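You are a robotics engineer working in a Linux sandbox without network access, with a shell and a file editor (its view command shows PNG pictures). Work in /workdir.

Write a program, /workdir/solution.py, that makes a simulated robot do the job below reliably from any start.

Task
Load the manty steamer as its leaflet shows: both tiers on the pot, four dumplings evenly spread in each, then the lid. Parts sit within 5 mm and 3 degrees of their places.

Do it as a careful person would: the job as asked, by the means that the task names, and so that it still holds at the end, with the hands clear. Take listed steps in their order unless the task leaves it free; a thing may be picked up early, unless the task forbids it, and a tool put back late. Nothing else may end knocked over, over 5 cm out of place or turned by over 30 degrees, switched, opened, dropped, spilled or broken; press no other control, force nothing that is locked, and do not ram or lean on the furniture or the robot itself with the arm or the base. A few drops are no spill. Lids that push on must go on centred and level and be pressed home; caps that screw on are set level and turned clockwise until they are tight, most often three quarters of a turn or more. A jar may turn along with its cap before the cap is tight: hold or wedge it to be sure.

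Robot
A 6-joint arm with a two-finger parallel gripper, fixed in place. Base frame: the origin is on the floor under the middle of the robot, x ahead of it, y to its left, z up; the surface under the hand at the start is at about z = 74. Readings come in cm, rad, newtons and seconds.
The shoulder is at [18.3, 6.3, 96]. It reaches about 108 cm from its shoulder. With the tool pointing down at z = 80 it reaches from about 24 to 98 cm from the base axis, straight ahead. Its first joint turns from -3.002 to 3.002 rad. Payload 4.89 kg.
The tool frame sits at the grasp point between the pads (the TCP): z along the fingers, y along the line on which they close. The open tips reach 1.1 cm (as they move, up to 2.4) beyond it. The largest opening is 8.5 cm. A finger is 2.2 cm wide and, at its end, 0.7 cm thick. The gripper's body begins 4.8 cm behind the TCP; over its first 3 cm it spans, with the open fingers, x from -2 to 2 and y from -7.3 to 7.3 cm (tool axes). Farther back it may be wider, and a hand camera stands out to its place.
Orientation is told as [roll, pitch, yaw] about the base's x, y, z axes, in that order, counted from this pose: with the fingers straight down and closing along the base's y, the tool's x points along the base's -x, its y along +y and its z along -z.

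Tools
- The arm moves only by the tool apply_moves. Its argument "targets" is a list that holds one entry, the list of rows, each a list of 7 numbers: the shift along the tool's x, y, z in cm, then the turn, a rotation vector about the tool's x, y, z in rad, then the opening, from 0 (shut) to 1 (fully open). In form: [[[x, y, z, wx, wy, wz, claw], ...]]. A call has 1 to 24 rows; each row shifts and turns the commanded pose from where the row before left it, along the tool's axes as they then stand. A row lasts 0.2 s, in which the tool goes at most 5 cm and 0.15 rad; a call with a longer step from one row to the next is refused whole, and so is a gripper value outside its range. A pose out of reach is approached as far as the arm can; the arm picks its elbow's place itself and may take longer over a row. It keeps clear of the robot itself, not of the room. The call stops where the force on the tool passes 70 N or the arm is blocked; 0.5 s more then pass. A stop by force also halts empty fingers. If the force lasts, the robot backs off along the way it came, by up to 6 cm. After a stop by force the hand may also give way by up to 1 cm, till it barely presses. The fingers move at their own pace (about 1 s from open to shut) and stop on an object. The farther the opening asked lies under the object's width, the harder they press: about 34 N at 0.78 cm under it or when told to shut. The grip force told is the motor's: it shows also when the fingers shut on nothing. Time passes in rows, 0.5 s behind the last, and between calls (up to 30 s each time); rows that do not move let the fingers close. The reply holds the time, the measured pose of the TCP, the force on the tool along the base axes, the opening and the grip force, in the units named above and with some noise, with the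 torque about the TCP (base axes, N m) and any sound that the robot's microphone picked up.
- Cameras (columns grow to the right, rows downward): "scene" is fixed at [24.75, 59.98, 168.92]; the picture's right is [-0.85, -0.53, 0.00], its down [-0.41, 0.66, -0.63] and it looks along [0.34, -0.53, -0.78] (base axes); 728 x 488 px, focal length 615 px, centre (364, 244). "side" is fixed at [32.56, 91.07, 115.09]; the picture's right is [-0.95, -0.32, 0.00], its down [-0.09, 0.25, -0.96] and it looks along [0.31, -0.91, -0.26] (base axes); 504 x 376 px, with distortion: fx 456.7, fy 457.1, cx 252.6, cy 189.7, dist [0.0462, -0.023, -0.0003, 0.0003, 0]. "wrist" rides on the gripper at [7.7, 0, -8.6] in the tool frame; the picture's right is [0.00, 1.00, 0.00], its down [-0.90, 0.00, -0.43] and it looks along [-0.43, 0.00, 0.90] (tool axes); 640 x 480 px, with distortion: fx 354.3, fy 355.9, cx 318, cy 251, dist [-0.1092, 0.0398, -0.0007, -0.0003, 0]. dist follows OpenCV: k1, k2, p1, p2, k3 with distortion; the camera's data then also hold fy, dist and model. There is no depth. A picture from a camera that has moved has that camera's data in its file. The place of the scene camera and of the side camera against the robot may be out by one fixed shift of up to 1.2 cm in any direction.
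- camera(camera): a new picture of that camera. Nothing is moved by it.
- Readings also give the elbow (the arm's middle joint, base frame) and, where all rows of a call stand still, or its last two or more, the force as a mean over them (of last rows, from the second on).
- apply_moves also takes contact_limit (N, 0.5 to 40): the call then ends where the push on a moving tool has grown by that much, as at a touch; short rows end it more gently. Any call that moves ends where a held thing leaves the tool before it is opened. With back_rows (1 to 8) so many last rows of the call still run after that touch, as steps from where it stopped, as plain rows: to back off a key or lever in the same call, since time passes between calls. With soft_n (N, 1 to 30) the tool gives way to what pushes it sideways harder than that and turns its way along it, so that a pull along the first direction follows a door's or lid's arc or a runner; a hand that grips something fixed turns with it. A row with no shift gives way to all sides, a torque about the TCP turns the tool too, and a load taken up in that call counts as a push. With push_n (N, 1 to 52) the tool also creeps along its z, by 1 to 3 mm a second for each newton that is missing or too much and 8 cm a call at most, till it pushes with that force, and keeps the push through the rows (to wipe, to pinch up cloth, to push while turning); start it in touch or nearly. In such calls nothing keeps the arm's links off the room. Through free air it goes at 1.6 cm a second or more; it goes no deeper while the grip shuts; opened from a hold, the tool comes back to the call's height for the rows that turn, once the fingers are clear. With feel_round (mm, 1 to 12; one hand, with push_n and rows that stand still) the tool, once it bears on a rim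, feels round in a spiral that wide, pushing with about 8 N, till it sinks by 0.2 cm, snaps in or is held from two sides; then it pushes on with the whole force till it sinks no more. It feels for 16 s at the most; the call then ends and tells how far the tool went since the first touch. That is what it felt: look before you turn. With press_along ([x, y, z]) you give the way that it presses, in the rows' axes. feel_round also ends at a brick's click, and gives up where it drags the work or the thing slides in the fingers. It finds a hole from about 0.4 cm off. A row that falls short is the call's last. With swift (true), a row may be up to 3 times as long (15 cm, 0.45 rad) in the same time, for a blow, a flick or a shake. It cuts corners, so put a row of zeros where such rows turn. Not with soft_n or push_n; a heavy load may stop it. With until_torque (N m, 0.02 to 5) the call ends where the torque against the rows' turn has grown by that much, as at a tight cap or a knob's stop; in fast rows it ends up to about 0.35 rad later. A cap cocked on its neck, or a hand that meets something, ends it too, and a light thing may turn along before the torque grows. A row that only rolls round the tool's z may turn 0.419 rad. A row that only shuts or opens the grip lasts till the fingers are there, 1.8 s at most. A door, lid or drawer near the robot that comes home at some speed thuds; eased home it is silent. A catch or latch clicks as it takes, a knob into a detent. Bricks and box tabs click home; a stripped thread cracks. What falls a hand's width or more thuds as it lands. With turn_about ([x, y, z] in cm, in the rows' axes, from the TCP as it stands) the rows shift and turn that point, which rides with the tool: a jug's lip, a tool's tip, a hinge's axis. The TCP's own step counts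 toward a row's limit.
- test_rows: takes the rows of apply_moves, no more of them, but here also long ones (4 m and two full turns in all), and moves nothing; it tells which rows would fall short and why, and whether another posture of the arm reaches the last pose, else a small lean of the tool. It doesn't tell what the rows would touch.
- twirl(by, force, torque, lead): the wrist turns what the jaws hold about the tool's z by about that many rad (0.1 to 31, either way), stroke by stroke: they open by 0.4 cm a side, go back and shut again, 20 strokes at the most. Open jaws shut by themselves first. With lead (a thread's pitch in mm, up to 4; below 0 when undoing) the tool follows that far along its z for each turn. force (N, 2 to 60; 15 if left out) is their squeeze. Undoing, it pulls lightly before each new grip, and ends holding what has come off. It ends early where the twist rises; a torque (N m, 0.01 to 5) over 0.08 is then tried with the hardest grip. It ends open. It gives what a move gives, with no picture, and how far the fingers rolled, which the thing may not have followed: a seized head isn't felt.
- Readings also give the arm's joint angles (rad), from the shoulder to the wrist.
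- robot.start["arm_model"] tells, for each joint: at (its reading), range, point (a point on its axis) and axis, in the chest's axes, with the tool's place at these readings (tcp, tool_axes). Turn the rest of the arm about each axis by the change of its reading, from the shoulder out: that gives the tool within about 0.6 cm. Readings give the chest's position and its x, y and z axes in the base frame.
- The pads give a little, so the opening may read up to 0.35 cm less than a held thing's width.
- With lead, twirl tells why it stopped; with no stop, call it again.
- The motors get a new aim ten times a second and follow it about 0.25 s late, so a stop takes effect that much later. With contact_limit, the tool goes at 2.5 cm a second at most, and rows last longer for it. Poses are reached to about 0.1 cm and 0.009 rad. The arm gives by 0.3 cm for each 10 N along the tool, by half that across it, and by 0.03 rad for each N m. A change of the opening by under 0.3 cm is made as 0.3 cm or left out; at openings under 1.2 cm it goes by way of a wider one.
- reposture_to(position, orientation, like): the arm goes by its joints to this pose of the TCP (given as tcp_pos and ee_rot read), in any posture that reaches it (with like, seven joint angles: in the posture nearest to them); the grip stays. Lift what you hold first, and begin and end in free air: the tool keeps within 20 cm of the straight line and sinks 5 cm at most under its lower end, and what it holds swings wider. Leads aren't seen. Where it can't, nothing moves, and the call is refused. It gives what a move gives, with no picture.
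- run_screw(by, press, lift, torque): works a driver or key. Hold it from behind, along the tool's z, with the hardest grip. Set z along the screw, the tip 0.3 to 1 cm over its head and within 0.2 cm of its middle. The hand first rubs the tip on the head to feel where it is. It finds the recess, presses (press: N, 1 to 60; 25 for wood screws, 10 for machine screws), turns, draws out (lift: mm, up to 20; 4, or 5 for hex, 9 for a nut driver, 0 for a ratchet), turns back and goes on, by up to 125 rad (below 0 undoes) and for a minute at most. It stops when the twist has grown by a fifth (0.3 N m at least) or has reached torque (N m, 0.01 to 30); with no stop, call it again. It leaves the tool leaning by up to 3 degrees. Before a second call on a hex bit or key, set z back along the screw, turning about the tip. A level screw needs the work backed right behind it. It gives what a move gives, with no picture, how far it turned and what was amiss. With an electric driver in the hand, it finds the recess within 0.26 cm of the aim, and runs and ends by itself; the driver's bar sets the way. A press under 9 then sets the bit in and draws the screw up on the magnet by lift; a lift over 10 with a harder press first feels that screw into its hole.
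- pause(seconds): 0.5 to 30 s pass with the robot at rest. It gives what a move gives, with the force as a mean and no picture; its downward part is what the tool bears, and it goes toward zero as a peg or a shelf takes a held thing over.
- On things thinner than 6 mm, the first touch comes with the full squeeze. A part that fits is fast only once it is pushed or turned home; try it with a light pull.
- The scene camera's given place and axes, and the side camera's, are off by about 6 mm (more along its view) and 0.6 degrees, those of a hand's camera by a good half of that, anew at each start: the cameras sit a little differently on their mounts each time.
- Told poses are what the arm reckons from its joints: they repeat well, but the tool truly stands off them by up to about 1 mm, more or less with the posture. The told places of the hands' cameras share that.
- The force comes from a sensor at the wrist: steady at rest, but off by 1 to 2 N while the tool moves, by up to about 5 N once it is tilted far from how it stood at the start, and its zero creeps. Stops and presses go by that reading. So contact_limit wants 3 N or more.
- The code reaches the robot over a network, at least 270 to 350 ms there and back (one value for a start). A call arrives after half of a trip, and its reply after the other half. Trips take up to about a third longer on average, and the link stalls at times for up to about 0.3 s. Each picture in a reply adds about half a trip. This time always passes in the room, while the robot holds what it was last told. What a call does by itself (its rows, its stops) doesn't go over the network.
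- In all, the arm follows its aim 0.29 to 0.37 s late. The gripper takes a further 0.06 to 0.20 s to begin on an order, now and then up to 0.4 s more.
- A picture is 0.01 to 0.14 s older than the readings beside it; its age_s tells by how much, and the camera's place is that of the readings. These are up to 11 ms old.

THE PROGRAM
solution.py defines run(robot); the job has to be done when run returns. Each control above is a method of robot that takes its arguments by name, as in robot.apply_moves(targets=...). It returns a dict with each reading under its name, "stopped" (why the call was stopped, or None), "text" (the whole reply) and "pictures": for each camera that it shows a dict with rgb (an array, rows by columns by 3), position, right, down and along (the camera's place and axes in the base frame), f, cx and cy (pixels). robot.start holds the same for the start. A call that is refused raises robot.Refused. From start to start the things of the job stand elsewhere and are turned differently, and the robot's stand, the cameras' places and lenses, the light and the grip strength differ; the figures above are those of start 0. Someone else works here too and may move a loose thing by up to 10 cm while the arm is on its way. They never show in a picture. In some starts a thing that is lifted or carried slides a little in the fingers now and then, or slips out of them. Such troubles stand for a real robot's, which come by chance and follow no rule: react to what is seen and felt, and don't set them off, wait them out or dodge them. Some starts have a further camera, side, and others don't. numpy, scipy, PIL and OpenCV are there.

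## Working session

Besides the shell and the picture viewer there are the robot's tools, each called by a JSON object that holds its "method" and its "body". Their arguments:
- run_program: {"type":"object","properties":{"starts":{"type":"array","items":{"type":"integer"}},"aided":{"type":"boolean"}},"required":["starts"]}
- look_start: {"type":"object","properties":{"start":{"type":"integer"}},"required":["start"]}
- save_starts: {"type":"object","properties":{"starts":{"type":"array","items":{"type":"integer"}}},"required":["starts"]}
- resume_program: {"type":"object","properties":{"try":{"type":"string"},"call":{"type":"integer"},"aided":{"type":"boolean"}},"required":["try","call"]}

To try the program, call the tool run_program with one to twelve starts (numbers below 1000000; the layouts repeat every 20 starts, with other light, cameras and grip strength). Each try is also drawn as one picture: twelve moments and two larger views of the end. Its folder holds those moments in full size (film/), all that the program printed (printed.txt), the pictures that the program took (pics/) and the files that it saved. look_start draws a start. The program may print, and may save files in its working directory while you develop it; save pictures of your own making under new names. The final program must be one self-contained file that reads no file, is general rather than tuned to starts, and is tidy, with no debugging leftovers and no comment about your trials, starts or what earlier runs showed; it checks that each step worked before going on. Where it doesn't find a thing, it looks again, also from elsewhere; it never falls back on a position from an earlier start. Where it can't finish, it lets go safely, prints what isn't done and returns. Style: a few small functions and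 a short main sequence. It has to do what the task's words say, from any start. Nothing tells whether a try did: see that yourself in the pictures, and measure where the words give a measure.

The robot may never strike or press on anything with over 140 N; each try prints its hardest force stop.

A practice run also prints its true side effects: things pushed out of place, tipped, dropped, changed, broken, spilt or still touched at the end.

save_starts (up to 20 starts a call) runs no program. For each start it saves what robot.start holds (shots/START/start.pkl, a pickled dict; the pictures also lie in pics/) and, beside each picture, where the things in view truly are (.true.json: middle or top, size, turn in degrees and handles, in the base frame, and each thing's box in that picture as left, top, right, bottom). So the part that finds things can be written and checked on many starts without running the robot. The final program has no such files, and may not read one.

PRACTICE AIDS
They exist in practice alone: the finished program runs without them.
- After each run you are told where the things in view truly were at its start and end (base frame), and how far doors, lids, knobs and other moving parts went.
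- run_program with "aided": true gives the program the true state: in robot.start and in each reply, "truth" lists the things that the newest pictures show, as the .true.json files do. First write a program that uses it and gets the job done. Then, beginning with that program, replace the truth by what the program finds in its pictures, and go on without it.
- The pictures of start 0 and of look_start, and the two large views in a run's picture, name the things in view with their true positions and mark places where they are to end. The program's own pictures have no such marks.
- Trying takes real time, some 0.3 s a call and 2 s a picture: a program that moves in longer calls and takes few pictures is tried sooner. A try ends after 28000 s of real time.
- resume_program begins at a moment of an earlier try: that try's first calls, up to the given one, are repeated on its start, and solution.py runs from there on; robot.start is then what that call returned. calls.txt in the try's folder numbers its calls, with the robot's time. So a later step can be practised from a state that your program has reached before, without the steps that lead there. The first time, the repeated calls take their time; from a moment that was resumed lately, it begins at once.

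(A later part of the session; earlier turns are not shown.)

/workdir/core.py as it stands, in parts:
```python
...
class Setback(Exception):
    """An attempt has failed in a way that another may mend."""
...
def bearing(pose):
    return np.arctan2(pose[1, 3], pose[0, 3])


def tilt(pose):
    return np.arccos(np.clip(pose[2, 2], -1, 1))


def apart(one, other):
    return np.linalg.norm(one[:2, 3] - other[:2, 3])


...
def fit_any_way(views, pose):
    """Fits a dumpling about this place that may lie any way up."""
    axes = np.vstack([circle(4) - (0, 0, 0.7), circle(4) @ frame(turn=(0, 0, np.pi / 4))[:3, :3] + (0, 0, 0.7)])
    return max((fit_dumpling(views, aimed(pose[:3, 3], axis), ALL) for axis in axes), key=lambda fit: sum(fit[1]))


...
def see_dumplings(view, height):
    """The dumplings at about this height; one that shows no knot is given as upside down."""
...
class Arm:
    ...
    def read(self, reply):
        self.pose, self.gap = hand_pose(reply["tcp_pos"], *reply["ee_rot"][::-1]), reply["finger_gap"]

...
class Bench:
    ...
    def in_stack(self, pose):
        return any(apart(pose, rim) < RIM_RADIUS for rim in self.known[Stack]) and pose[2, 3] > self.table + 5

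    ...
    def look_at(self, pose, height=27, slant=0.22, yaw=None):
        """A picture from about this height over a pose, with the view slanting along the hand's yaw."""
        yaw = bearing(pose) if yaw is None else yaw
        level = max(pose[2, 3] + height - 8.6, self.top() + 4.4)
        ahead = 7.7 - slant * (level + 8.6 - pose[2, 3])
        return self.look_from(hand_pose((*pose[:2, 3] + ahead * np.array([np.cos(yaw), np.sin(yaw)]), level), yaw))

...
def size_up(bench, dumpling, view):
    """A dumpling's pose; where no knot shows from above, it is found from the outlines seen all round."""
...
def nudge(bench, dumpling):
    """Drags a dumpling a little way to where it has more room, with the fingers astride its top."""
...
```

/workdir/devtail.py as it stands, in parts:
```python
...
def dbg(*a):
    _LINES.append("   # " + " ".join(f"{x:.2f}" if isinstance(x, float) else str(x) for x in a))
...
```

```bash
cd /workdir && sed -n 330,680p core.py
```

```text
    mask = (np.ptp(np.log(tint), axis=2) < 0.12) & (tint.max(2) > 40)
    mask = cv2.morphologyEx(mask.astype(np.uint8), cv2.MORPH_CLOSE, np.ones((3, 3)))
    depth = blur(cv2.distanceTransform(np.pad(mask, 1), cv2.DIST_L2, 5)[1:-1, 1:-1], 2)
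    for pixel in peaks(depth, 5, 15):
        pose = view.ground(height, pixel)
        size = depth[int(pixel[1]), int(pixel[0])] * np.linalg.norm(pose[:3, 3] - view.eye) / view.focal[0]
        blue = view.sample(view.rgb, pose, circle(24)[None] * 0.8 * size)[..., 2]
        if 1.1 < size < 3.2 and np.sum(blue < GLARE) > 4:
            yield pose


def outline(view, pose):
    """The innermost colour edge round a dumpling: for each ray that grazes it, directions square to that ray."""
    spokes, radii = circle(48), np.arange(1.2, 3.2, 0.03)
    cut = aimed(pose[:3, 3], view.eye - pose[:3, 3])
    hue = cv2.GaussianBlur(view.sample(view.hue, cut, spokes[:, None] * radii[:, None]), (15, 1), 2.5)
    steps = np.nan_to_num(np.abs(hue[:, 8:] - hue[:, :-8]))
    clear = (steps == maximum_filter1d(steps, 9)) & (steps > np.maximum(0.35 * steps.max(1, keepdims=True), 0.04))
    rays = carry(cut, spokes * radii[4 + clear.argmax(1), None]) - view.eye
    ways = np.cross(rays[clear.any(1), None], spokes @ cut[:3, :3].T)
    return view.eye, ways / np.linalg.norm(ways, axis=2, keepdims=True)


def fit_dumpling(views, pose, free):
    """Fits a dumpling to its outlines; gives its pose and how well each outline agrees, from 0 to 1."""
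    def gaps(trial):
        return [(ways @ (eye - trial[:3, 3]) - bulge(ways @ trial[:3, 2])).max(1) for eye, ways in outlines]
    for scale in (0.2, 0.05):
        outlines = [outline(view, pose) for view in views]
        pose = adjust(pose, lambda trial: np.concatenate(gaps(trial)), free, scale)
    return pose, [np.sum(1 / (1 + (gap / 0.12) ** 2)) / 48 for gap in gaps(pose)]


def fit_any_way(views, pose):
    """Fits a dumpling about this place that may lie any way up."""
    axes = np.vstack([circle(4) - (0, 0, 0.7), circle(4) @ frame(turn=(0, 0, np.pi / 4))[:3, :3] + (0, 0, 0.7)])
    return max((fit_dumpling(views, aimed(pose[:3, 3], axis), ALL) for axis in axes), key=lambda fit: sum(fit[1]))


def towards_knot(view, pose):
    """The dumpling's pose, turned about its belly to where its pleats meet; None if no knot shows."""
    belly, points = carry(pose, (0, 0, BELLY)), grid(40, 0.06)
    cut, radii = aimed(belly, view.eye - belly), np.linalg.norm(points, axis=2)
    plan = np.nan_to_num(view.sample(view.grey, cut, points), nan=5)
    folds = np.clip(blur(plan, 2.2) - blur(plan, 0.8), 0, 0.1) * (radii < 1.85)
    collar, top = np.exp(-0.5 * ((radii - 0.63) / 0.1) ** 2), radii < 0.45
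    _, most, _, (col, row) = cv2.minMaxLoc(cv2.filter2D(folds, -1, collar / collar.sum() - top / top.sum()))
    aside = points[row, col, :2] * (1 - 1.9 / np.linalg.norm(view.eye - belly)) / (KNOT - BELLY)
    if most < 0.009 or aside @ aside > 0.6:
        return None
    axis = cut[:3, :3] @ (*aside, np.sqrt(1 - aside @ aside))
    return aimed(belly - BELLY * axis, axis)


def see_dumplings(view, height):
    """The dumplings at about this height; one that shows no knot is given as upside down."""
    found = []
    for blob in dough_blobs(view, height):
        if any(apart(blob, other) < 3 for other in found):
            continue
        pose, _ = fit_dumpling([view], blob, SHIFT)
        if (turned := towards_knot(view, pose)) is not None:
            pose, (match,) = fit_dumpling([view], turned, SHIFT)
        if turned is None or match <= 0.6:
            pose, (match,) = fit_any_way([view], blob)
            pose = frame(pose[:3, 3], (np.pi, 0, 0))
        if match > 0.6 and abs(pose[2, 3] - height) < 4.5:
            found.append(pose)
    return found


# ---------------------------------------------------------------- the arm

class Arm:
    """Moves the hand, and notices when what it holds is gone."""

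    def __init__(self, robot):
        self.robot, self.mount, self.white, self.opening, self.held = robot, np.eye(4), np.ones(3), 8.5, None
        self.read(robot.start)
        self.camera = np.linalg.inv(self.pose) @ View(robot.start["pictures"]["wrist"], self.mount, self.white).told

    def read(self, reply):
        self.pose, self.gap = hand_pose(reply["tcp_pos"], *reply["ee_rot"][::-1]), reply["finger_gap"]

    def look(self):
        view = View(self.robot.camera(camera="wrist")["pictures"]["wrist"], self.mount, self.white)
        self.pose = view.told @ np.linalg.inv(self.camera)
        return view

    def path(self, goals, step, turn=0.14):
        """Poses along straight legs through the goals; the hand turns about what it holds."""
        pivot, path = frame() if self.held is None else frame(self.held[:3, 3]), [self.pose]
        for goal in goals:
            start, end = (np.r_[(pose @ pivot)[:3, 3], hand_angles(pose)] for pose in (path[-1], goal))
            count = int(max(np.linalg.norm((end - start)[:3]) / step, np.abs(end - start)[3:].sum() / turn) + 0.99)
            path += [hand_pose(state[:3], *state[3:]) @ np.linalg.inv(pivot)
                     for state in np.linspace(start, end, max(count, 1) + 1)[1:]]
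        return path

    def rows(self, path):
        steps = (np.linalg.inv(one) @ other for one, other in zip(path, path[1:]))
        return [[*map(float, step[:3, 3]), *map(float, Rotation.from_matrix(step[:3, :3]).as_rotvec()),
                 self.opening / 8.5] for step in steps]

    def send(self, path, **options):
        """Follows the path and tells whether the hand was stopped."""
        rows = self.rows(path)
        for first in range(0, len(rows), 24):
            reply = self.robot.apply_moves(targets=[rows[first:first + 24]], **options)
            self.read(reply)
            if self.held is not None and (self.gap < 0.15 or "left the tool" in (reply["stopped"] or "")):
                self.held = None
                raise Setback("it has slipped out of the fingers")
            if reply["stopped"] or "out of reach" in reply["text"]:
                return True
        return False

    def move(self, *goals):
        """Goes through the goals and tells whether the hand has arrived."""
        self.send(self.path(goals + goals[-1:], 4.5 if self.held is None else 3.6))
        return np.linalg.norm(self.pose[:3, 3] - goals[-1][:3, 3]) < 0.6

    def feel(self, goal, step):
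        """Creeps to the goal and tells whether something was touched on the way."""
        return self.send(self.path([goal], step), contact_limit=4.5)

    def reaches(self, *goals):
        rows = self.rows(self.path(goals, 20, 0.6))
        return "every row is in reach" in self.robot.test_rows(targets=[rows])["text"]

    def drawn_in(self, pose):
        """The pose, moved towards the base as far as the arm's reach asks."""
        while np.hypot(*carry(pose, (0, 0, -20))[:2]) > 76 and not self.reaches(pose):
            pose = frame((*-0.035 * pose[:2, 3], 0)) @ pose
        return pose

    def grip(self, opening):
        self.opening = opening
        self.send([self.pose] * 2)

    def take(self, hand, part, kind):
        """Goes down to this pose of the hand and shuts the fingers on the part."""
        touched = self.feel(hand, 2)
        if np.linalg.norm(self.pose[:3, 3] - hand[:3, 3]) > 0.6:
            raise Setback(f"the fingers were stopped on the way to the {kind.name}")
        if touched:
            self.move(self.pose @ frame((0, 0, -0.4)))
        self.grip(0)
        if not kind.gaps[0] < self.gap < kind.gaps[1]:
            self.grip(kind.opening)
            raise Setback(f"the fingers have missed the {kind.name}")
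        self.held = np.linalg.inv(self.pose) @ part

    def lower(self, hand, play=0.5):
        """Lowers what is held, and tells whether it is felt to rest at the height of this pose."""
        touched = self.feel(raised(hand, play + 0.3), 2) or self.feel(raised(hand, -play - 0.3), 0.2)
        return touched and self.pose[2, 3] < hand[2, 3] + play

    def leave(self, kind, rests):
        """Backs off, letting go if the part rests where it should; tells whether it did."""
        if rests:
            self.held = None
            self.grip(kind.opening)
        self.move(self.pose @ frame((0, 0, -5)))
        return rests

    def withdraw(self):
        """Puts down whatever is still held, right where it is, and goes up."""
        if self.held is not None:
            self.held, width = None, self.gap
            self.feel(raised(self.pose, TABLE + 2.5 - self.pose[2, 3]), 2)
            self.grip(min(width + 2, 8.5))
        self.move(raised(self.pose, max(TABLE + 30 - self.pose[2, 3], 0)))


def hand_points(opening):
    """Points on the fingers, the gripper's body, the camera and the wrist, in the tool's axes."""
    side, depths = opening / 2, np.r_[2.15, 1, 0:-4.1:-0.5, -4.8, -6.5, -8]
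    thick = np.interp(-depths, (1, 3, 4.8, 7.8, 8), (1.1, 1.5, 2, 2, 4))
    wide = side + np.interp(-depths, (-2, 1, 3, 4.8), (0.75, 1.3, 2.6, 3.05))
    points = [(x * u, y * v, z) for x, y, z in zip(thick, wide, depths)
              for u in (-1, 0, 1) for v in ((-1, 1) if z > -4.5 else (-1, -0.5, 0, 0.5, 1))]
    camera = [(x, y, -6.5) for x in (6, 10) for y in (-3, 0, 3)]
    return np.vstack([points, camera, circle(16) * 15 - (0, 0, 20)])


def clearance(points, rings):
    """For each set of points, its distance from upright rings (x, y, inner radius, outer radius, top)."""
    room = np.full(len(points), np.inf)
    for x, y, inner, outer, top in rings:
        radius = np.hypot(points[..., 0] - x, points[..., 1] - y)
        room = np.minimum(room, np.maximum(np.maximum(inner - radius, radius - outer), points[..., 2] - top).min(1))
    return room


# ---------------------------------------------------------------- the kinds of parts

class Tier:
    """Pinched by its wall, well away from the handles."""
    name, stand, seat, opening, gaps, hang = "tier", 0.25, -0.6, 2.5, (0.15, 1.0), 5.0
    turns, slack = (0, np.pi), (0.025, 0.3, 2.0)
    grasps = [frame(turn=(0, 0, angle + half)) @ hand_pose((8.9, 0, 4.65), side)
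              for angle in np.radians(np.arange(36, 145, 18)) for half in (0, np.pi) for side in (-np.pi / 2, np.pi / 2)]
    fit, see = staticmethod(fit_tier), staticmethod(see_tiers)


class Lid:
    """Taken by its knob."""
    name, stand, seat, opening, gaps, hang = "lid", 1.22, 0.37, 6.0, (2.6, 3.6), 6.2
    turns, slack = np.arange(12) * np.pi / 6, (0.07, 0.5, 0.4)
    grasps = [hand_pose((0, 0, 5.0), yaw) for yaw in turns]
    fit, see = staticmethod(fit_lid), staticmethod(see_lids)


class Dumpling:
    """Taken round its belly, with the fingers closing level and the hand leaning as needed."""
    name, opening, gaps = "dumpling", 6.0, (3.3, 5.1)
    leans = [hand_pose((0, 0, 0), yaw, pitch)
             for yaw in np.radians(np.arange(0, 360, 10)) for pitch in np.radians(np.arange(-55, 56, 5))]


class Stack:
    """The pot with the tiers that sit on it."""
    name = "pot"


# ---------------------------------------------------------------- the bench

class Bench:
    """What is known of the things on the table, the looking that keeps it true, and the ways between them."""

    def __init__(self, arm):
        self.arm, self.table, self.surveys = arm, TABLE, 0
        self.known = {Stack: [], Tier: [], Lid: [], Dumpling: []}
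        self.rims = []  # of the pot and of the tiers that sit on it
        self.inside = []  # the dumplings in the top tier
        self.homes = {}  # where the tiers and the lid stood, by their level in the stack
        self.spare = []  # where the dumplings stood
        self.tried = []  # where the hand has gone for a dumpling
        self.failed = []  # poses of the hand at which a grasp has failed
        self.brought = False  # whether a tier or the lid may lie on the stack, not yet checked
        self.jams = 0  # how often a tier or the lid has stuck above its seat

    def tiers_on(self):
        return len(self.rims[1:])

    def top(self):
        return self.table + POT_HEIGHT + self.tiers_on() * (TIER_HEIGHT + Tier.seat)

    def axis(self):
        """The top rim's pose, put half way back over the pot so that the seats' play does not add up."""
        return shifted(self.rims[-1], offset(self.rims[0], self.rims[-1]) / 2)

    def note(self, rim):
        """Takes in a new measure of the top rim; if it has gone beyond its play, all below have gone along."""
        if self.rims and apart(rim, self.rims[-1]) > 0.6:
            self.rims = [shifted(old, offset(rim, self.rims[-1])) for old in self.rims]
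        self.rims[-1:], self.known[Stack] = [rim], [rim]

    def in_line(self):
        x, y, turn = offset(self.rims[-1], self.rims[0])
        return np.hypot(x, y) < 0.38 and abs(turn) < 0.028

    def in_stack(self, pose):
        return any(apart(pose, rim) < RIM_RADIUS for rim in self.known[Stack]) and pose[2, 3] > self.table + 5

    def see(self, kind, view):
        if kind is Stack and self.tiers_on():
            tiers = see_tiers(view, self.top() - TIER_HEIGHT)
            return [levelled(tier, self.top()) for tier in tiers if abs(tier[2, 3] + TIER_HEIGHT - self.top()) < 1]
        if kind is Stack:
            return see_pots(view, self.top())
        if kind is Dumpling:
            return [pose for pose in see_dumplings(view, self.table + 2.5) if not self.in_stack(pose)]
        return [pose for pose in kind.see(view, self.table + kind.stand) if not self.in_stack(pose)]

    def travel(self, goal, hang=2.4):
        """Goes up, across above everything, and down to the goal."""
        start, end = (self.arm.drawn_in(raised(pose, max(self.top() + hang + 2 - pose[2, 3], 0)))
                      for pose in (self.arm.pose, goal))
        return self.arm.move(start, end, goal)

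    def bring(self, goal):
        """Carries a dumpling to just above the goal, as low as the stack and the things on the table allow."""
        line = self.arm.path([goal], 3.5, 0.4)
        points = np.array([carry(hand, hand_points(Dumpling.opening)) for hand in line])
        near = np.linalg.norm(points[..., :2] - self.known[Stack][0][:2, 3], axis=2) < 17
        lifts = (np.where(near, self.top() + 2.5, self.table + 7) - points[..., 2]).max(1)
        return self.arm.move(*map(raised, line, lifts), raised(goal, min(lifts[-1], TIER_HEIGHT + 0.3)))

    def look_from(self, hand):
        self.travel(self.arm.drawn_in(hand))
        return self.arm.look()

    def look_at(self, pose, height=27, slant=0.22, yaw=None):
        """A picture from about this height over a pose, with the view slanting along the hand's yaw."""
        yaw = bearing(pose) if yaw is None else yaw
        level = max(pose[2, 3] + height - 8.6, self.top() + 4.4)
        ahead = 7.7 - slant * (level + 8.6 - pose[2, 3])
        return self.look_from(hand_pose((*pose[:2, 3] + ahead * np.array([np.cos(yaw), np.sin(yaw)]), level), yaw))

    def survey(self):
        """Looks over the whole table, from other places than the last time."""
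        self.arm.opening = 8.5
        views = [self.look_from(hand_pose((x, y, self.table + 44), 0)) for x, y in SURVEYS[self.surveys % 2]]
        self.surveys += 1
        for kind in self.known:
            seen = [(apart(pose, view.pose), pose) for view in views for pose in self.see(kind, view)]
            fresh = []
            for _, pose in sorted(seen, key=lambda entry: entry[0]):
                if all(apart(pose, other) > 3.5 for other in fresh):
                    fresh.append(pose)
            self.known[kind] = fresh or (self.known[kind] if kind is Stack else [])

    def tries(self, pose):
        return sum(np.linalg.norm((pose - other)[:3, 3]) < 3 for other in self.tried)

    def likeliest(self, kind):
        """The known part of this kind to go for next: the nearest to the stack, overturned or oft tried ones late."""
        def cost(pose):
            return apart(pose, (self.known[Stack] + [frame()])[0]) + 20 * (tilt(pose) > np.pi / 2) + 10 * self.tries(pose)
        return min(self.known[kind], key=cost, default=None)

    def locate(self, kind):
        """A part of this kind, measured from right above it, and the picture of it."""
        lost = False
        for _ in range(6):
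            if lost or all(map(self.tries, self.known[kind])):
                self.survey()
            if (guess := self.likeliest(kind)) is None:
                continue
            view = self.look_at(guess, 22, 0.1) if kind is Dumpling else self.look_at(guess)
            seen = [pose for pose in self.see(kind, view) if apart(pose, guess) < 12]
            others = [pose for pose in self.known[kind]
                      if apart(pose, guess) > 11 and all(apart(pose, new) > 3.5 for new in seen)]
            lost = kind is Stack and not seen
            self.known[kind] = [guess] if lost else seen + others
            if seen and apart(self.likeliest(kind), guess) < 3:
                return self.likeliest(kind), view
        raise Setback(f"no {kind.name} is to be seen")

    def forget(self, kind, part):
        self.known[kind] = [pose for pose in self.known[kind] if apart(pose, part) > 2]
        self.inside = [pose for pose in self.inside if apart(pose, part) > 2]

    def obstacles(self, place):
        """Upright rings that stand for the known things, leaving out the one at this place."""
        rings = []
        for rim in self.known[Stack] + [raised(tier, TIER_HEIGHT) for tier in self.known[Tier] if apart(tier, place) > 0]:
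            x, y, z = rim[:3, 3]
            rings.append((x, y, 8.8, 12, z + 0.2) if apart(rim, place) < 8 else (x, y, 0, 9.2, z + 0.2))
```

```bash
cd /workdir && sed -n 680,1000p core.py; cat mk.py; cat devtail.py; cat inj_t.py
```

```text
            rings.append((x, y, 8.8, 12, z + 0.2) if apart(rim, place) < 8 else (x, y, 0, 9.2, z + 0.2))
            rings += [(*carry(rim, (u, v, 0))[:2], 0, 1.7, z - 0.9) for u in (-10.5, 10.5) for v in (-1, 1)]
        for lid in self.known[Lid]:
            steps = ((9.2, 1.3), (6, 2.6), (1.7, 4.5)) if apart(lid, place) > 0 else ()
            rings += [(*lid[:2, 3], 0, radius, lid[2, 3] + rise) for radius, rise in steps]
        return rings + [(*pose[:2, 3], 0, 2.4, pose[2, 3] + 1.8)
                        for pose in self.known[Dumpling] + self.inside if apart(pose, place) > 2]

    def choose(self, opening, place, hands, costs=0, ground=()):
        """The best of these poses of the hand that keeps clear of things and is in reach, or None."""
        hands = np.array(hands)
        points = hand_points(opening) @ hands[:, :3, :3].transpose(0, 2, 1) + hands[:, None, :3, 3]
        room = clearance(points, self.obstacles(place))
        twist = np.abs([wrap(hand_angles(hand)[0] - bearing(hand) + 0.3) for hand in hands])
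        stretch = np.maximum(np.abs(np.hypot(hands[:, 0, 3], hands[:, 1, 3]) - 62) - 20, 0)
        costs = costs + 0.15 * np.maximum(1.5 - room, 0) + 0.02 * twist + 0.01 * stretch
        for failed in self.failed:
            costs = costs + 0.3 * (np.linalg.norm((hands - failed) * (1, 1, 1, 0.2), axis=(1, 2)) < 0.8)
        fits = (room > 0.1) & (twist < 2.75) & (clearance(points, [(0, 0, 0, 999, self.table), *ground]) > -0.1)
        ranked = [hands[index] for index in np.argsort(costs) if fits[index]]
        return next((hand for hand in ranked[:30] if self.arm.reaches(hand @ frame((0, 0, -7)), hand)), None)

    def pick(self, kind, part, hand, refit):
        """Takes the part, after a last look from just above it."""
        if hand is None:
            raise Setback(f"there is no room to take the {kind.name}")
        self.arm.opening = kind.opening
        self.failed.append(hand)
        if not self.travel(hand @ frame((0, 0, -6.5))):
            raise Setback(f"the hand does not get to the {kind.name}")
        now = refit(self.arm.look(), part)
        if now is None or apart(now, part) > 1:
            self.failed.pop()
            raise Setback(f"the {kind.name} is no longer where it was")
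        self.arm.take(now @ np.linalg.inv(part) @ hand, now, kind)
        self.failed.pop()
        self.forget(kind, part)


# ---------------------------------------------------------------- the steps

def calibrate(bench):
    """Finds the camera's true mount, the table's height and the light's colour from views of a tier."""
    tier, view = bench.locate(Tier)
    views = [view]
    for yaw, pitch, roll in ((-0.2, 0.4, 0), (-1.6, 0.1, 0), (1.0, 0.3, 0.25), (-0.2, 0.2, -0.35)):
        turned = hand_pose((0, 0, 0), bearing(tier) + yaw, pitch, roll)
        views.append(bench.look_from(frame(tier[:3, 3] - carry(turned @ bench.arm.camera, (0, -4.5, 30))) @ turned))
    fits = [fit_tier(view, tier, 4) for view in views]
    if any(fit is None for fit in fits):
        raise Setback("the tier does not show in every view")
    matches = [match_holes(view.pose, spots(view, fit), fit, 0.15) for view, fit in zip(views, fits)]

    def misfit(values):
        mount, pose = frame(values[:3], values[3:6]), frame(values[6:9], (0, 0, values[9]))
        return np.concatenate([(on_plane(view.told @ mount, rays, pose) - holes)[:, :2].ravel()
                               for view, (rays, holes) in zip(views, matches)])
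    fit = least_squares(misfit, [0] * 6 + [*tier[:3, 3], heading(tier)], loss="soft_l1", f_scale=0.03)
    if np.sqrt(np.mean(fit.fun ** 2)) > 0.04:
        raise Setback("the views of the tier do not agree")
    bench.arm.mount, bench.table = frame(fit.x[:3], fit.x[3:6]), fit.x[8] - Tier.stand
    floors = [view.sample(view.rgb, pose, grid(20, 0.25)) + 4 for view, pose in zip(views, fits)]
    bench.arm.white = np.nanmedian([floor / floor[..., 1:2] for floor in floors], axis=(0, 1, 2))
    bench.surveys = 0
    bench.survey()
    stands = [frame((*pose[:2, 3], bench.table + BOARD)) for pose in bench.known[Dumpling]]
    bench.spare = sorted(stands, key=lambda spot: sum(apart(spot, other) for other in stands))[:6]
    return True


def sits(kind, part, seat):
    """Whether a tier or the lid lies in its seat: level, at that height, and centred."""
    return all(np.less((tilt(part), abs(part[2, 3] - seat[2, 3]), apart(part, seat)), kind.slack))


def put_cover(bench, kind, goal):
    """Brings the held tier or lid to the goal; tells whether it was seen to rest there and let go."""
    arm = bench.arm
    hands = [goal @ frame(turn=(0, 0, turn)) @ np.linalg.inv(arm.held) for turn in kind.turns]
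    if (hand := bench.choose(kind.opening, goal, hands)) is None or not bench.travel(raised(hand, 3), kind.hang):
        return False
    goal = hand @ arm.held
    if (seen := kind.fit(arm.look(), arm.pose @ arm.held)) is not None:
        dbg("in hand", (np.linalg.inv(arm.pose @ arm.held) @ seen)[:3, 3], np.degrees(Rotation.from_matrix((np.linalg.inv(arm.pose @ arm.held) @ seen)[:3, :3]).as_rotvec()))
        arm.held = np.linalg.inv(arm.pose) @ seen
    else: dbg("in hand NONE")
    hand = goal @ np.linalg.inv(arm.held)
    felt = arm.move(raised(hand, 2)) and arm.lower(hand)
    seen = kind.fit(arm.look(), goal)
    dbg("rest", felt, "NONE" if seen is None else np.r_[np.degrees(tilt(seen)), seen[:3, 3] - goal[:3, 3]])
    if seen is None:
        return arm.leave(kind, felt)
    jammed = bench.in_stack(goal) and seen[2, 3] > goal[2, 3] + 0.13 + 0.05 * bench.jams
    bench.jams += jammed
    return arm.leave(kind, sits(kind, seen, goal) and not jammed)


def move_cover(bench, kind, part, on_stack):
    """Moves a tier or the lid onto the stack, or else back to where it stood on the table."""
    hand = bench.choose(kind.opening, part, [part @ grasp for grasp in kind.grasps])
    bench.pick(kind, part, hand, kind.fit)
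    bench.brought, home = True, bench.homes[bench.tiers_on()]
    if on_stack and put_cover(bench, kind, raised(bench.axis(), kind.seat)):
        return
    if not any(put_cover(bench, kind, home) for _ in range(2)):
        raise Setback(f"the {kind.name} does not come to rest")
    bench.known[kind].append(home)


def fetch_cover(bench, kind):
    part, _ = bench.locate(kind)
    bench.homes[bench.tiers_on()] = levelled(part, bench.table + kind.stand)
    move_cover(bench, kind, part, True)


def check_cover(bench, kind):
    """Tells whether the tier or lid last brought sits on the stack, and takes it off if it lies there amiss."""
    seat = raised(bench.rims[-1], kind.seat)
    view = bench.look_at(seat, 31)
    fits = [kind.fit(view, pose) for pose in kind.see(view, seat[2, 3])]
    part = next((pose for pose in fits if pose is not None and pose[2, 3] > seat[2, 3] - 3), None)
    if part is not None: dbg("cover", np.r_[np.degrees(tilt(part)), part[:3, 3] - seat[:3, 3], np.degrees(offset(part, seat)[2])].round(2), offset(part, bench.rims[0]) * (1, 1, 57.3))
    if part is not None and not sits(kind, part, seat):
        move_cover(bench, kind, part, False)
        return False
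    bench.brought = False
    if part is not None and kind is Tier:
        bench.rims.append(raised(seat, TIER_HEIGHT))
        bench.note(levelled(part, bench.top()))
        bench.inside = []
    return part is not None


def straighten(bench):
    """Lifts the top tier and seats it anew."""
    dbg("straighten", offset(bench.rims[-1], bench.rims[0]) * (1, 1, 57.3))
    tier = raised(bench.rims.pop(), -TIER_HEIGHT)
    bench.known[Stack], bench.brought = bench.rims[-1:], True
    move_cover(bench, Tier, tier, True)


def size_up(bench, dumpling, view):
    """A dumpling's pose; where no knot shows from above, it is found from the outlines seen all round."""
    if tilt(dumpling) < np.pi / 2:
        return dumpling
    views = [view] + [bench.look_at(dumpling, 20, 0.55, bearing(dumpling) + yaw) for yaw in (1.8, -0.3, -2.4)]
    pose, matches = fit_any_way(views, dumpling)
    dbg("size_up", np.r_[np.degrees(tilt(pose)), pose[:3, 2], pose[:3, 3], matches].round(2))
    stray = all(apart(pose, place) > 25 for place in bench.known[Stack] + bench.spare[:1])
    if np.median(matches) < (0.75 if stray else 0.55) and not bench.in_stack(pose):
        raise Setback("what looked like a dumpling is none")
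    return pose


def nudge(bench, dumpling):
    """Drags a dumpling a little way to where it has more room, with the fingers astride its top."""
    arm, ways = bench.arm, 2.5 * circle(12)
    way = ways[clearance((dumpling[:3, 3] + ways)[:, None], bench.obstacles(dumpling)).argmax()]
    hands = [frame(dumpling[:3, 3] + (0, 0, 0.7) - 2.2 * lean[:3, 2]) @ lean for lean in Dumpling.leans]
    arm.opening, bench.failed = 3.4, []
    hand = bench.choose(arm.opening, dumpling, hands, np.array([np.pi - tilt(hand) for hand in hands]))
    if hand is not None and bench.travel(hand @ frame((0, 0, -5))):
        arm.feel(hand @ frame((0, 0, -1.5)), 2)
        if arm.feel(hand @ frame((0, 0, 1)), 0.3):
            arm.send(arm.path([frame(way) @ arm.pose], 0.3), push_n=3)
        arm.move(arm.pose @ frame((0, 0, -5)))


def dumpling_grasp(bench, dumpling, view):
    """The pose of the hand that takes a dumpling as nearly along its axis as there is room for, or None."""
    belly, points = carry(dumpling, (0, 0, BELLY)), grid(8, 0.6)
    board = levelled(dumpling, bench.table + BOARD)
    wood = view.sample(view.hue, board, points) > 0.17
    ground = [(x, y, 0, 0.45, z) for x, y, z in carry(board, points[wood])]
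    ground.append((*bench.known[Stack][0][:2, 3], 0, RIM_RADIUS, bench.top() - TIER_HEIGHT))
    options = [(lean, back) for lean in Dumpling.leans for back in (1.35, 1.75)]
    hands = [frame(belly - back * lean[:3, 2]) @ lean for lean, back in options]
    costs = [np.arccos(np.clip(-lean[:3, 2] @ dumpling[:3, 2], -1, 1)) + back / 2 for lean, back in options]
    return bench.choose(Dumpling.opening, dumpling, hands, np.array(costs), ground)


def pick_dumpling(bench, dumpling, view):
    def refit(close, guess):
        pose, matches = fit_dumpling([view, close], guess, SHIFT)
        dbg("refit", pose[:3, 3] - guess[:3, 3], np.array(matches), np.degrees(tilt(guess)))
        return pose if min(matches) > 0.4 and abs(pose[2, 3] - guess[2, 3]) < 0.8 else None
    bench.tried.append(dumpling)
    dumpling = size_up(bench, dumpling, view)
    if tilt(dumpling) < 0.2:
        dumpling = frame(dumpling[:3, 3])
    hand = dumpling_grasp(bench, dumpling, view)
    if hand is None or sum(apart(failed, dumpling) < 2.5 for failed in bench.failed) > 1:
        nudge(bench, dumpling)
        raise Setback("the dumpling was hemmed in")
    bench.pick(Dumpling, dumpling, hand, refit)
    bench.arm.held[1, 3] = -BELLY * bench.arm.held[1, 2]


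def dumpling_hand(bench, spot, most_tilt):
    """The pose of the hand that stands the held dumpling most nearly upright on a free spot, or None."""
    if any(apart(spot, other) < 4.8 for other in bench.known[Dumpling] + bench.inside):
        return None
    hands, tilts = [], []
    for lean in Dumpling.leans:
        dumpling = lean @ bench.arm.held
        if tilt(dumpling) < most_tilt:
            hands.append(frame(spot[:3, 3] + (0, 0, bulge(-dumpling[2, 2])) - dumpling[:3, 3]) @ lean)
            tilts.append(tilt(dumpling))
    ground = [(*spot[:2, 3], 0, 15, spot[2, 3])]
    return bench.choose(Dumpling.opening, spot, hands, np.array(tilts), ground) if hands else None


def put_dumpling(bench, spot, most_tilt):
    """Stands the held dumpling on a free spot; tells whether it was let go there."""
    hand = dumpling_hand(bench, spot, most_tilt)
    return hand is not None and bench.bring(hand) and bench.arm.leave(Dumpling, bench.arm.lower(hand, 1.5))


def put_aside(bench):
    """Stands the held dumpling as upright as may be where one stood before."""
    for spot in bench.spare:
        if put_dumpling(bench, spot, np.pi):
            bench.known[Dumpling].append(raised(spot, bulge(-1)))
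            return
    raise Setback("there is no spot to put the dumpling down")


def fill(bench, view):
    """Tells whether four dumplings stand on their places in the top tier, and otherwise brings or moves one."""
    floor = raised(bench.axis(), -TIER_HEIGHT)
    height = floor[2, 3] + bulge(-1)
    bench.inside = [size_up(bench, pose, view) for pose in see_dumplings(view, height) if bench.in_stack(pose)]
    spots_seen = np.array([view.ground(height, view.pixels(pose[:3, 3]))[:2, 3] for pose in bench.inside])
    errors = np.linalg.norm(spots_seen.reshape(-1, 1, 2) - carry(floor, PLACES)[:, :2], axis=2)
    pairs = list(zip(*linear_sum_assignment(errors ** 2)))
    wrong = [(one, place) for one, place in pairs if errors[one, place] > 0.3 or tilt(bench.inside[one]) > 0.25]
    if wrong or len(pairs) == 4: dbg("fill", *[f"{errors[one, place]:.2f}/{np.degrees(tilt(bench.inside[one])):.0f}" for one, place in pairs])
    if wrong:
        one, place = max(wrong, key=lambda pair: errors[pair] + bench.inside[pair[0]][2, 3])
        pick_dumpling(bench, bench.inside[one], view)
    elif len(pairs) < 4:
        place = min(set(range(4)) - {place for _, place in pairs})
        pick_dumpling(bench, *bench.locate(Dumpling))
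    else:
        return True
    if not put_dumpling(bench, floor @ frame(PLACES[place]), 0.25):
        put_aside(bench)
    return False


def load(bench):
    """Looks, makes the move that is due, and tells whether the steamer is loaded."""
    kind = Tier if bench.tiers_on() < 2 else Lid
    if bench.brought:
        return check_cover(bench, kind) and kind is Lid
    rim, view = bench.locate(Stack)
    bench.note(rim)
    if not bench.in_line():
        straighten(bench)
    elif not bench.tiers_on() or fill(bench, view):
        fetch_cover(bench, kind)
    return False


def persist(bench, step, tries):
    """Repeats a step until it sees its work done, or until it has failed too often on end."""
    failures = 0
    for _ in range(tries):
        try:
            if step(bench):
                return True
            failures = 0
        except (Setback, ValueError, bench.arm.robot.Refused) as trouble:
            print(f"Setback: {trouble}.")
            bench.arm.withdraw()
            if (failures := failures + 1) > 7:
                break
    return False


def run(robot):
    bench = Bench(Arm(robot))
    done = persist(bench, calibrate, 4) and persist(bench, load, 60)
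    bench.arm.withdraw()
    if not done:
        print(f"Not done: {bench.tiers_on()} of 2 tiers are on, the top one with "
              f"{len(bench.inside)} of 4 dumplings, and the lid is not.")
"""python3 mk.py [run_dir call] [extra.py]  -> solution.py = core + harness"""
import sys,os
a=sys.argv[1:]; extra=''
if a and a[-1].endswith('.py'): extra=open(a.pop()).read()
rep=(os.path.abspath(a[0]),int(a[1])) if a else None
open('solution.py','w').write(open('core.py').read()+f"\nREPLAY = {rep!r}\n"+extra+open('devtail.py').read())
import py_compile; py_compile.compile('solution.py',doraise=True)


# ================= development harness (not part of the final program)
import pickle as _pickle, os as _os, json as _json, glob as _glob, sys as _sys, traceback as _tb
np.set_printoptions(precision=2, suppress=True, linewidth=200)
_LINES = []
def dbg(*a):
    _LINES.append("   # " + " ".join(f"{x:.2f}" if isinstance(x, float) else str(x) for x in a))
_print = print
def print(*a):
    dbg(*a); _print(f"[{len(_Log.log)}]", *a)
def _where():
    f, names = _sys._getframe(2), []
    while f and f.f_code.co_name not in ("persist", "run", "load"):
        if not f.f_code.co_name.startswith("<") and f.f_code.co_name not in ("send", "look_from", "travel", "move", "feel", "call"): names.append(f.f_code.co_name)
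        f = f.f_back
    return ">".join(names[::-1])
class _Log:
    log = []
    def __init__(self, robot, replay=None):
        self.robot, self.Refused, self.start, self.old, self.files = robot, robot.Refused, robot.start, [], []
        if replay:
            self.start, old = _pickle.load(open(replay[0] + "/log.pkl", "rb"))
            self.old = old[:replay[1]]
    def __getattr__(self, name):
        def call(**kw):
            n = len(self.log)
            while n < len(self.old) and self.old[n][0] == "test_rows" != name:
                self.log.append(self.old[n]); n += 1
            if n < len(self.old) and name == "test_rows" != self.old[n][0]:
                return {"text": "every row is in reach"}
            if n < len(self.old):
                assert self.old[n][0] == name, (n, name, self.old[n][0])
                reply = dict(self.old[n][2])
                if name == "camera":
                    reply["pictures"] = {k: dict(p, rgb=cv2.imdecode(p["png"], 1)) for k, p in reply["pictures"].items()}
            elif name == "apply_moves" and "inject" in globals():
                reply = inject(self.robot, _where(), kw)
            else:
                reply = getattr(self.robot, name)(**kw)
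            keep = dict(reply)
            keep["pictures"] = {k: {**{a: b for a, b in p.items() if a != "rgb"}, "png": cv2.imencode(".png", np.asarray(p["rgb"]))[1]} for k, p in (reply.get("pictures") or {}).items()}
            self.log.append((name, kw, keep))
            line = f"{n + 1} {_where()}"
            if name == "apply_moves" or name == "pause":
                line += f" n={len(kw.get('targets', [[]])[0])} t={reply.get('t')} p={reply['tcp_pos']} r={np.degrees(reply['ee_rot']).round(1)} gap={reply['finger_gap']} F={reply['contact_force']} M={reply['wrist_torque']}"
                if reply["stopped"]: line += " STOP: " + reply["stopped"][11:50]
                if "reach" in reply["text"]: line += " OUT OF REACH"
            elif name == "test_rows" and "every row is in reach" not in reply["text"]:
                line += " " + reply["text"][:90].replace("\n", " ")
            _LINES.append(line)
            return reply
        return call
_run = run
def run(robot):
    log = _Log(robot, REPLAY)
    try:
        _run(log)
    except Exception:
        _print(_tb.format_exc())
    finally:
        start = dict(log.start); start["pictures"] = {"wrist": start["pictures"]["wrist"]}
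        _pickle.dump((start, log.log), open("log.pkl", "wb"))
        open("log.txt", "w").write("\n".join(_LINES) + "\n")

_rng = np.random.default_rng()
_MEAN, _BLUR, _gain, _count = _rng.uniform(135, 165), _rng.choice([0.01, 0.9]), [], 0
_init = View.__init__
def _view(self, picture, mount, white):
    rgb = np.asarray(picture["rgb"], np.float32)
    if len(_gain) < 4:
        _gain.append(rgb.mean())
        if len(_gain) == 4: print("INJECT mean", round(_MEAN), "from", round(float(np.mean(_gain))), "blur", _BLUR)
    _init(self, dict(picture, rgb=np.minimum(cv2.GaussianBlur(rgb, (0, 0), float(_BLUR)) * float(max(_MEAN / np.mean(_gain), 1)), 255)), mount, white)
View.__init__ = _view
def inject(robot, where, kw):
    """tips a dumpling into the tier"""
    global _count
    rows = kw["targets"][0]
    if where == "fill>put_dumpling>lower" and len(rows) < 5 and _count < 3 and _rng.random() < 0.35:
        _count += 1
        s = float(_rng.choice([-1, 1]))
        robot.apply_moves(targets=[[[0, 0, -3, 0, 0, 0, 0]] + [[0, 0, 0, 0, 0.14 * s, 0, 0]] * 7])
        reply = robot.apply_moves(targets=[[[0, 0, 0, 0, 0, 0, 0.8]]])
        _print("   tipped near", reply["tcp_pos"])
        robot.apply_moves(targets=[[[0, 0, -3, 0, 0, 0, 0.8]] + [[0, 0, 0, 0, -0.14 * s, 0, 0.8]] * 7])
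        return robot.apply_moves(targets=[[[0.] * 7]])
    return robot.apply_moves(**kw)
```

```bash
cd /workdir && cp core.py core_v6.py && python3 - <<'E'
s=open('core.py').read()
old=s[s.index('def size_up('):s.index('def nudge(')]
new='''def size_up(bench, dumpling, view):
    """A dumpling's pose. Where no knot shows, it is found from the outlines all round; None if they do not agree."""
    if tilt(dumpling) < np.pi / 2:
        return dumpling
    views = [view] + [bench.look_at(dumpling, 20, 0.55, bearing(dumpling) + yaw) for yaw in (1.8, -0.3, -2.4)]
    pose, matches = fit_any_way(views, dumpling)
    dbg("size_up", np.r_[np.degrees(tilt(pose)), pose[:3, 2], pose[:3, 3], matches].round(2))
    stray = all(apart(pose, place) > 25 for place in bench.known[Stack] + bench.spare[:1])
    return pose if np.median(matches) > (0.75 if stray else 0.4 if bench.in_stack(pose) else 0.55) else None


'''
s=s.replace(old,new)
s=s.replace('''    dumpling = size_up(bench, dumpling, view)
    if tilt(dumpling) < 0.2:''','''    if (dumpling := size_up(bench, dumpling, view)) is None:
        raise Setback("what looked like a dumpling is none")
    if tilt(dumpling) < 0.2:''')
s=s.replace('''    bench.inside = [size_up(bench, pose, view) for pose in see_dumplings(view, height) if bench.in_stack(pose)]
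''','''    seen = [size_up(bench, pose, view) for pose in see_dumplings(view, height) if bench.in_stack(pose)]
    bench.inside = [pose for pose in seen if pose is not None]
''')
open('core.py','w').write(s)
E
grep -h "size_up \[" runs/*/log.txt 2>/dev/null | head -40; ls; python3 mk.py inj_t.py
```

```text
   # size_up [ 34.24   0.04  -0.56   0.83  47.14 -59.54  76.24   0.91   0.82   0.79   0.78]
   # size_up [ 10.43  -0.07   0.17   0.98  46.82 -88.48  76.28   0.52   0.54   0.56   0.48]
   # size_up [138.59   0.46   0.47  -0.75  52.61 -37.12  75.54   0.85   0.88   0.82   0.04]
   # size_up [148.75  -0.31  -0.42  -0.85  49.22 -55.92  76.61   0.87   0.77   0.82   0.82]
   # size_up [136.15   0.46   0.52  -0.72  58.22 -36.96  75.67   0.88   0.84   0.82   0.21]
   # size_up [144.51  -0.45  -0.37  -0.81  49.7  -58.54  76.75   0.84   0.8    0.65   0.86]
   # size_up [155.47   0.36  -0.2   -0.91  59.98 -73.03  75.38   0.33   0.47   0.52   0.47]
   # size_up [  6.1   -0.05   0.09   0.99  51.54 -88.42  76.42   0.54   0.6    0.65   0.51]
   # size_up [ 37.85   0.04  -0.61   0.79  47.02 -59.64  76.17   0.88   0.89   0.68   0.81]
   # size_up [  4.12  -0.03   0.07   1.    51.75 -90.77  76.27   0.61   0.62   0.59   0.55]
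   # size_up [  4.72  -0.04   0.07   1.    51.74 -90.77  76.25   0.6    0.61   0.57   0.55]
   # size_up [  2.95  -0.02   0.05   1.    51.76 -90.79  76.23   0.59   0.61   0.61   0.53]
   # size_up [  4.18  -0.03   0.07   1.    51.75 -90.77  76.25   0.59   0.64   0.58   0.55]
   # size_up [  3.32  -0.03   0.05   1.    51.74 -90.78  76.25   0.61   0.62   0.6    0.53]
   # size_up [  4.26  -0.04   0.07   1.    51.73 -90.78  76.26   0.6    0.62   0.59   0.55]
   # size_up [  4.4   -0.03   0.07   1.    51.73 -90.8   76.2    0.61   0.61   0.57   0.55]
   # size_up [  3.67  -0.03   0.06   1.    51.76 -90.77  76.25   0.6    0.63   0.59   0.54]
   # size_up [  4.62  -0.04   0.07   1.    51.74 -90.78  76.26   0.6    0.62   0.59   0.56]
   # size_up [  3.53  -0.03   0.06   1.    51.77 -90.78  76.24   0.59   0.62   0.58   0.56]
   # size_up [  3.39  -0.03   0.05   1.    51.74 -90.8   76.23   0.59   0.62   0.59   0.54]
   # size_up [  6.14  -0.03   0.1    0.99  51.78 -90.7   76.31   0.57   0.68   0.57   0.57]
   # size_up [135.25   0.47  -0.52  -0.71  52.26 -23.39  83.57   0.72   0.68   0.76   0.7 ]
   # size_up [134.86   0.47  -0.53  -0.71  52.24 -23.37  83.67   0.7    0.43   0.75   0.62]
   # size_up [144.83  -0.42  -0.39  -0.82  44.   -24.31  83.42   0.66   0.48   0.64   0.79]
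   # size_up [138.24  -0.47  -0.48  -0.75  44.01 -24.38  83.36   0.61   0.27   0.63   0.63]
   # size_up [ 73.35  -0.62  -0.73   0.29  44.85 -22.11  84.25   0.69   0.6    0.7    0.68]
   # size_up [146.21   0.32  -0.45  -0.83  42.94 -45.33  76.64   0.89   0.84   0.81   0.8 ]
   # size_up [141.45   0.5   -0.37  -0.78  66.65 -17.64  83.43   0.9    0.54   0.56   0.69]
   # size_up [141.27   0.52  -0.35  -0.78  66.66 -17.63  83.48   0.91   0.46   0.57   0.63]
   # size_up [ 25.83  -0.02  -0.44   0.9   46.29 -64.74  76.25   0.91   0.76   0.58   0.66]
   # size_up [ 26.47  -0.    -0.45   0.9   46.31 -64.75  76.23   0.9    0.75   0.61   0.61]
   # size_up [ 26.61  -0.02  -0.45   0.89  46.28 -64.74  76.2    0.9    0.77   0.63   0.59]
   # size_up [ 27.25  -0.03  -0.46   0.89  46.3  -64.77  76.19   0.92   0.75   0.68   0.67]
   # size_up [ 24.17  -0.03  -0.41   0.91  46.28 -64.74  76.23   0.93   0.77   0.55   0.66]
   # size_up [ 25.94  -0.03  -0.44   0.9   46.29 -64.75  76.22   0.9    0.78   0.59   0.6 ]
   # size_up [ 25.62  -0.03  -0.43   0.9   46.3  -64.75  76.19   0.91   0.74   0.6    0.67]
   # size_up [ 25.97  -0.03  -0.44   0.9   46.29 -64.76  76.16   0.92   0.74   0.59   0.66]
   # size_up [141.02  -0.46   0.42  -0.78  63.78 -17.14  83.41   0.87   0.7    0.7    0.54]
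   # size_up [139.85  -0.46   0.45  -0.76  63.79 -17.13  83.42   0.88   0.71   0.49   0.64]
   # size_up [148.08  -0.41   0.34  -0.85  63.93 -16.48  83.28   0.81   0.66   0.75   0.6 ]
__pycache__
an1.py
an2.py
an3.py
an4.py
ca.py
cb.py
collect.py
core.py
core_v1.py
core_v2.py
core_v3.py
core_v4.py
core_v5.py
core_v6.py
data.py
devtail.py
ds.pkl
ds.py
e1.py
e10.py
e2.py
e3.py
e4.py
e5.py
e6.py
e7.py
e8.py
e9.py
ev.py
ev2.py
ev3.py
ev4.py
inj_c.py
inj_d.py
inj_l.py
inj_p.py
inj_t.py
inj_tmp.py
lib0.py
lm.py
mk.py
mont.py
mounts.pkl
p1.py
p2.py
p3.py
p4.py
p5.py
pics
pm.py
rp.py
runs
shots
showlog.py
solution.py
start0
t.py
t1.py
t10.py
t11.py
t12.py
t13.py
t2.py
t3.py
t4.py
t5.py
t6.py
t7.py
t8.py
t9.py
v
vision.py
```

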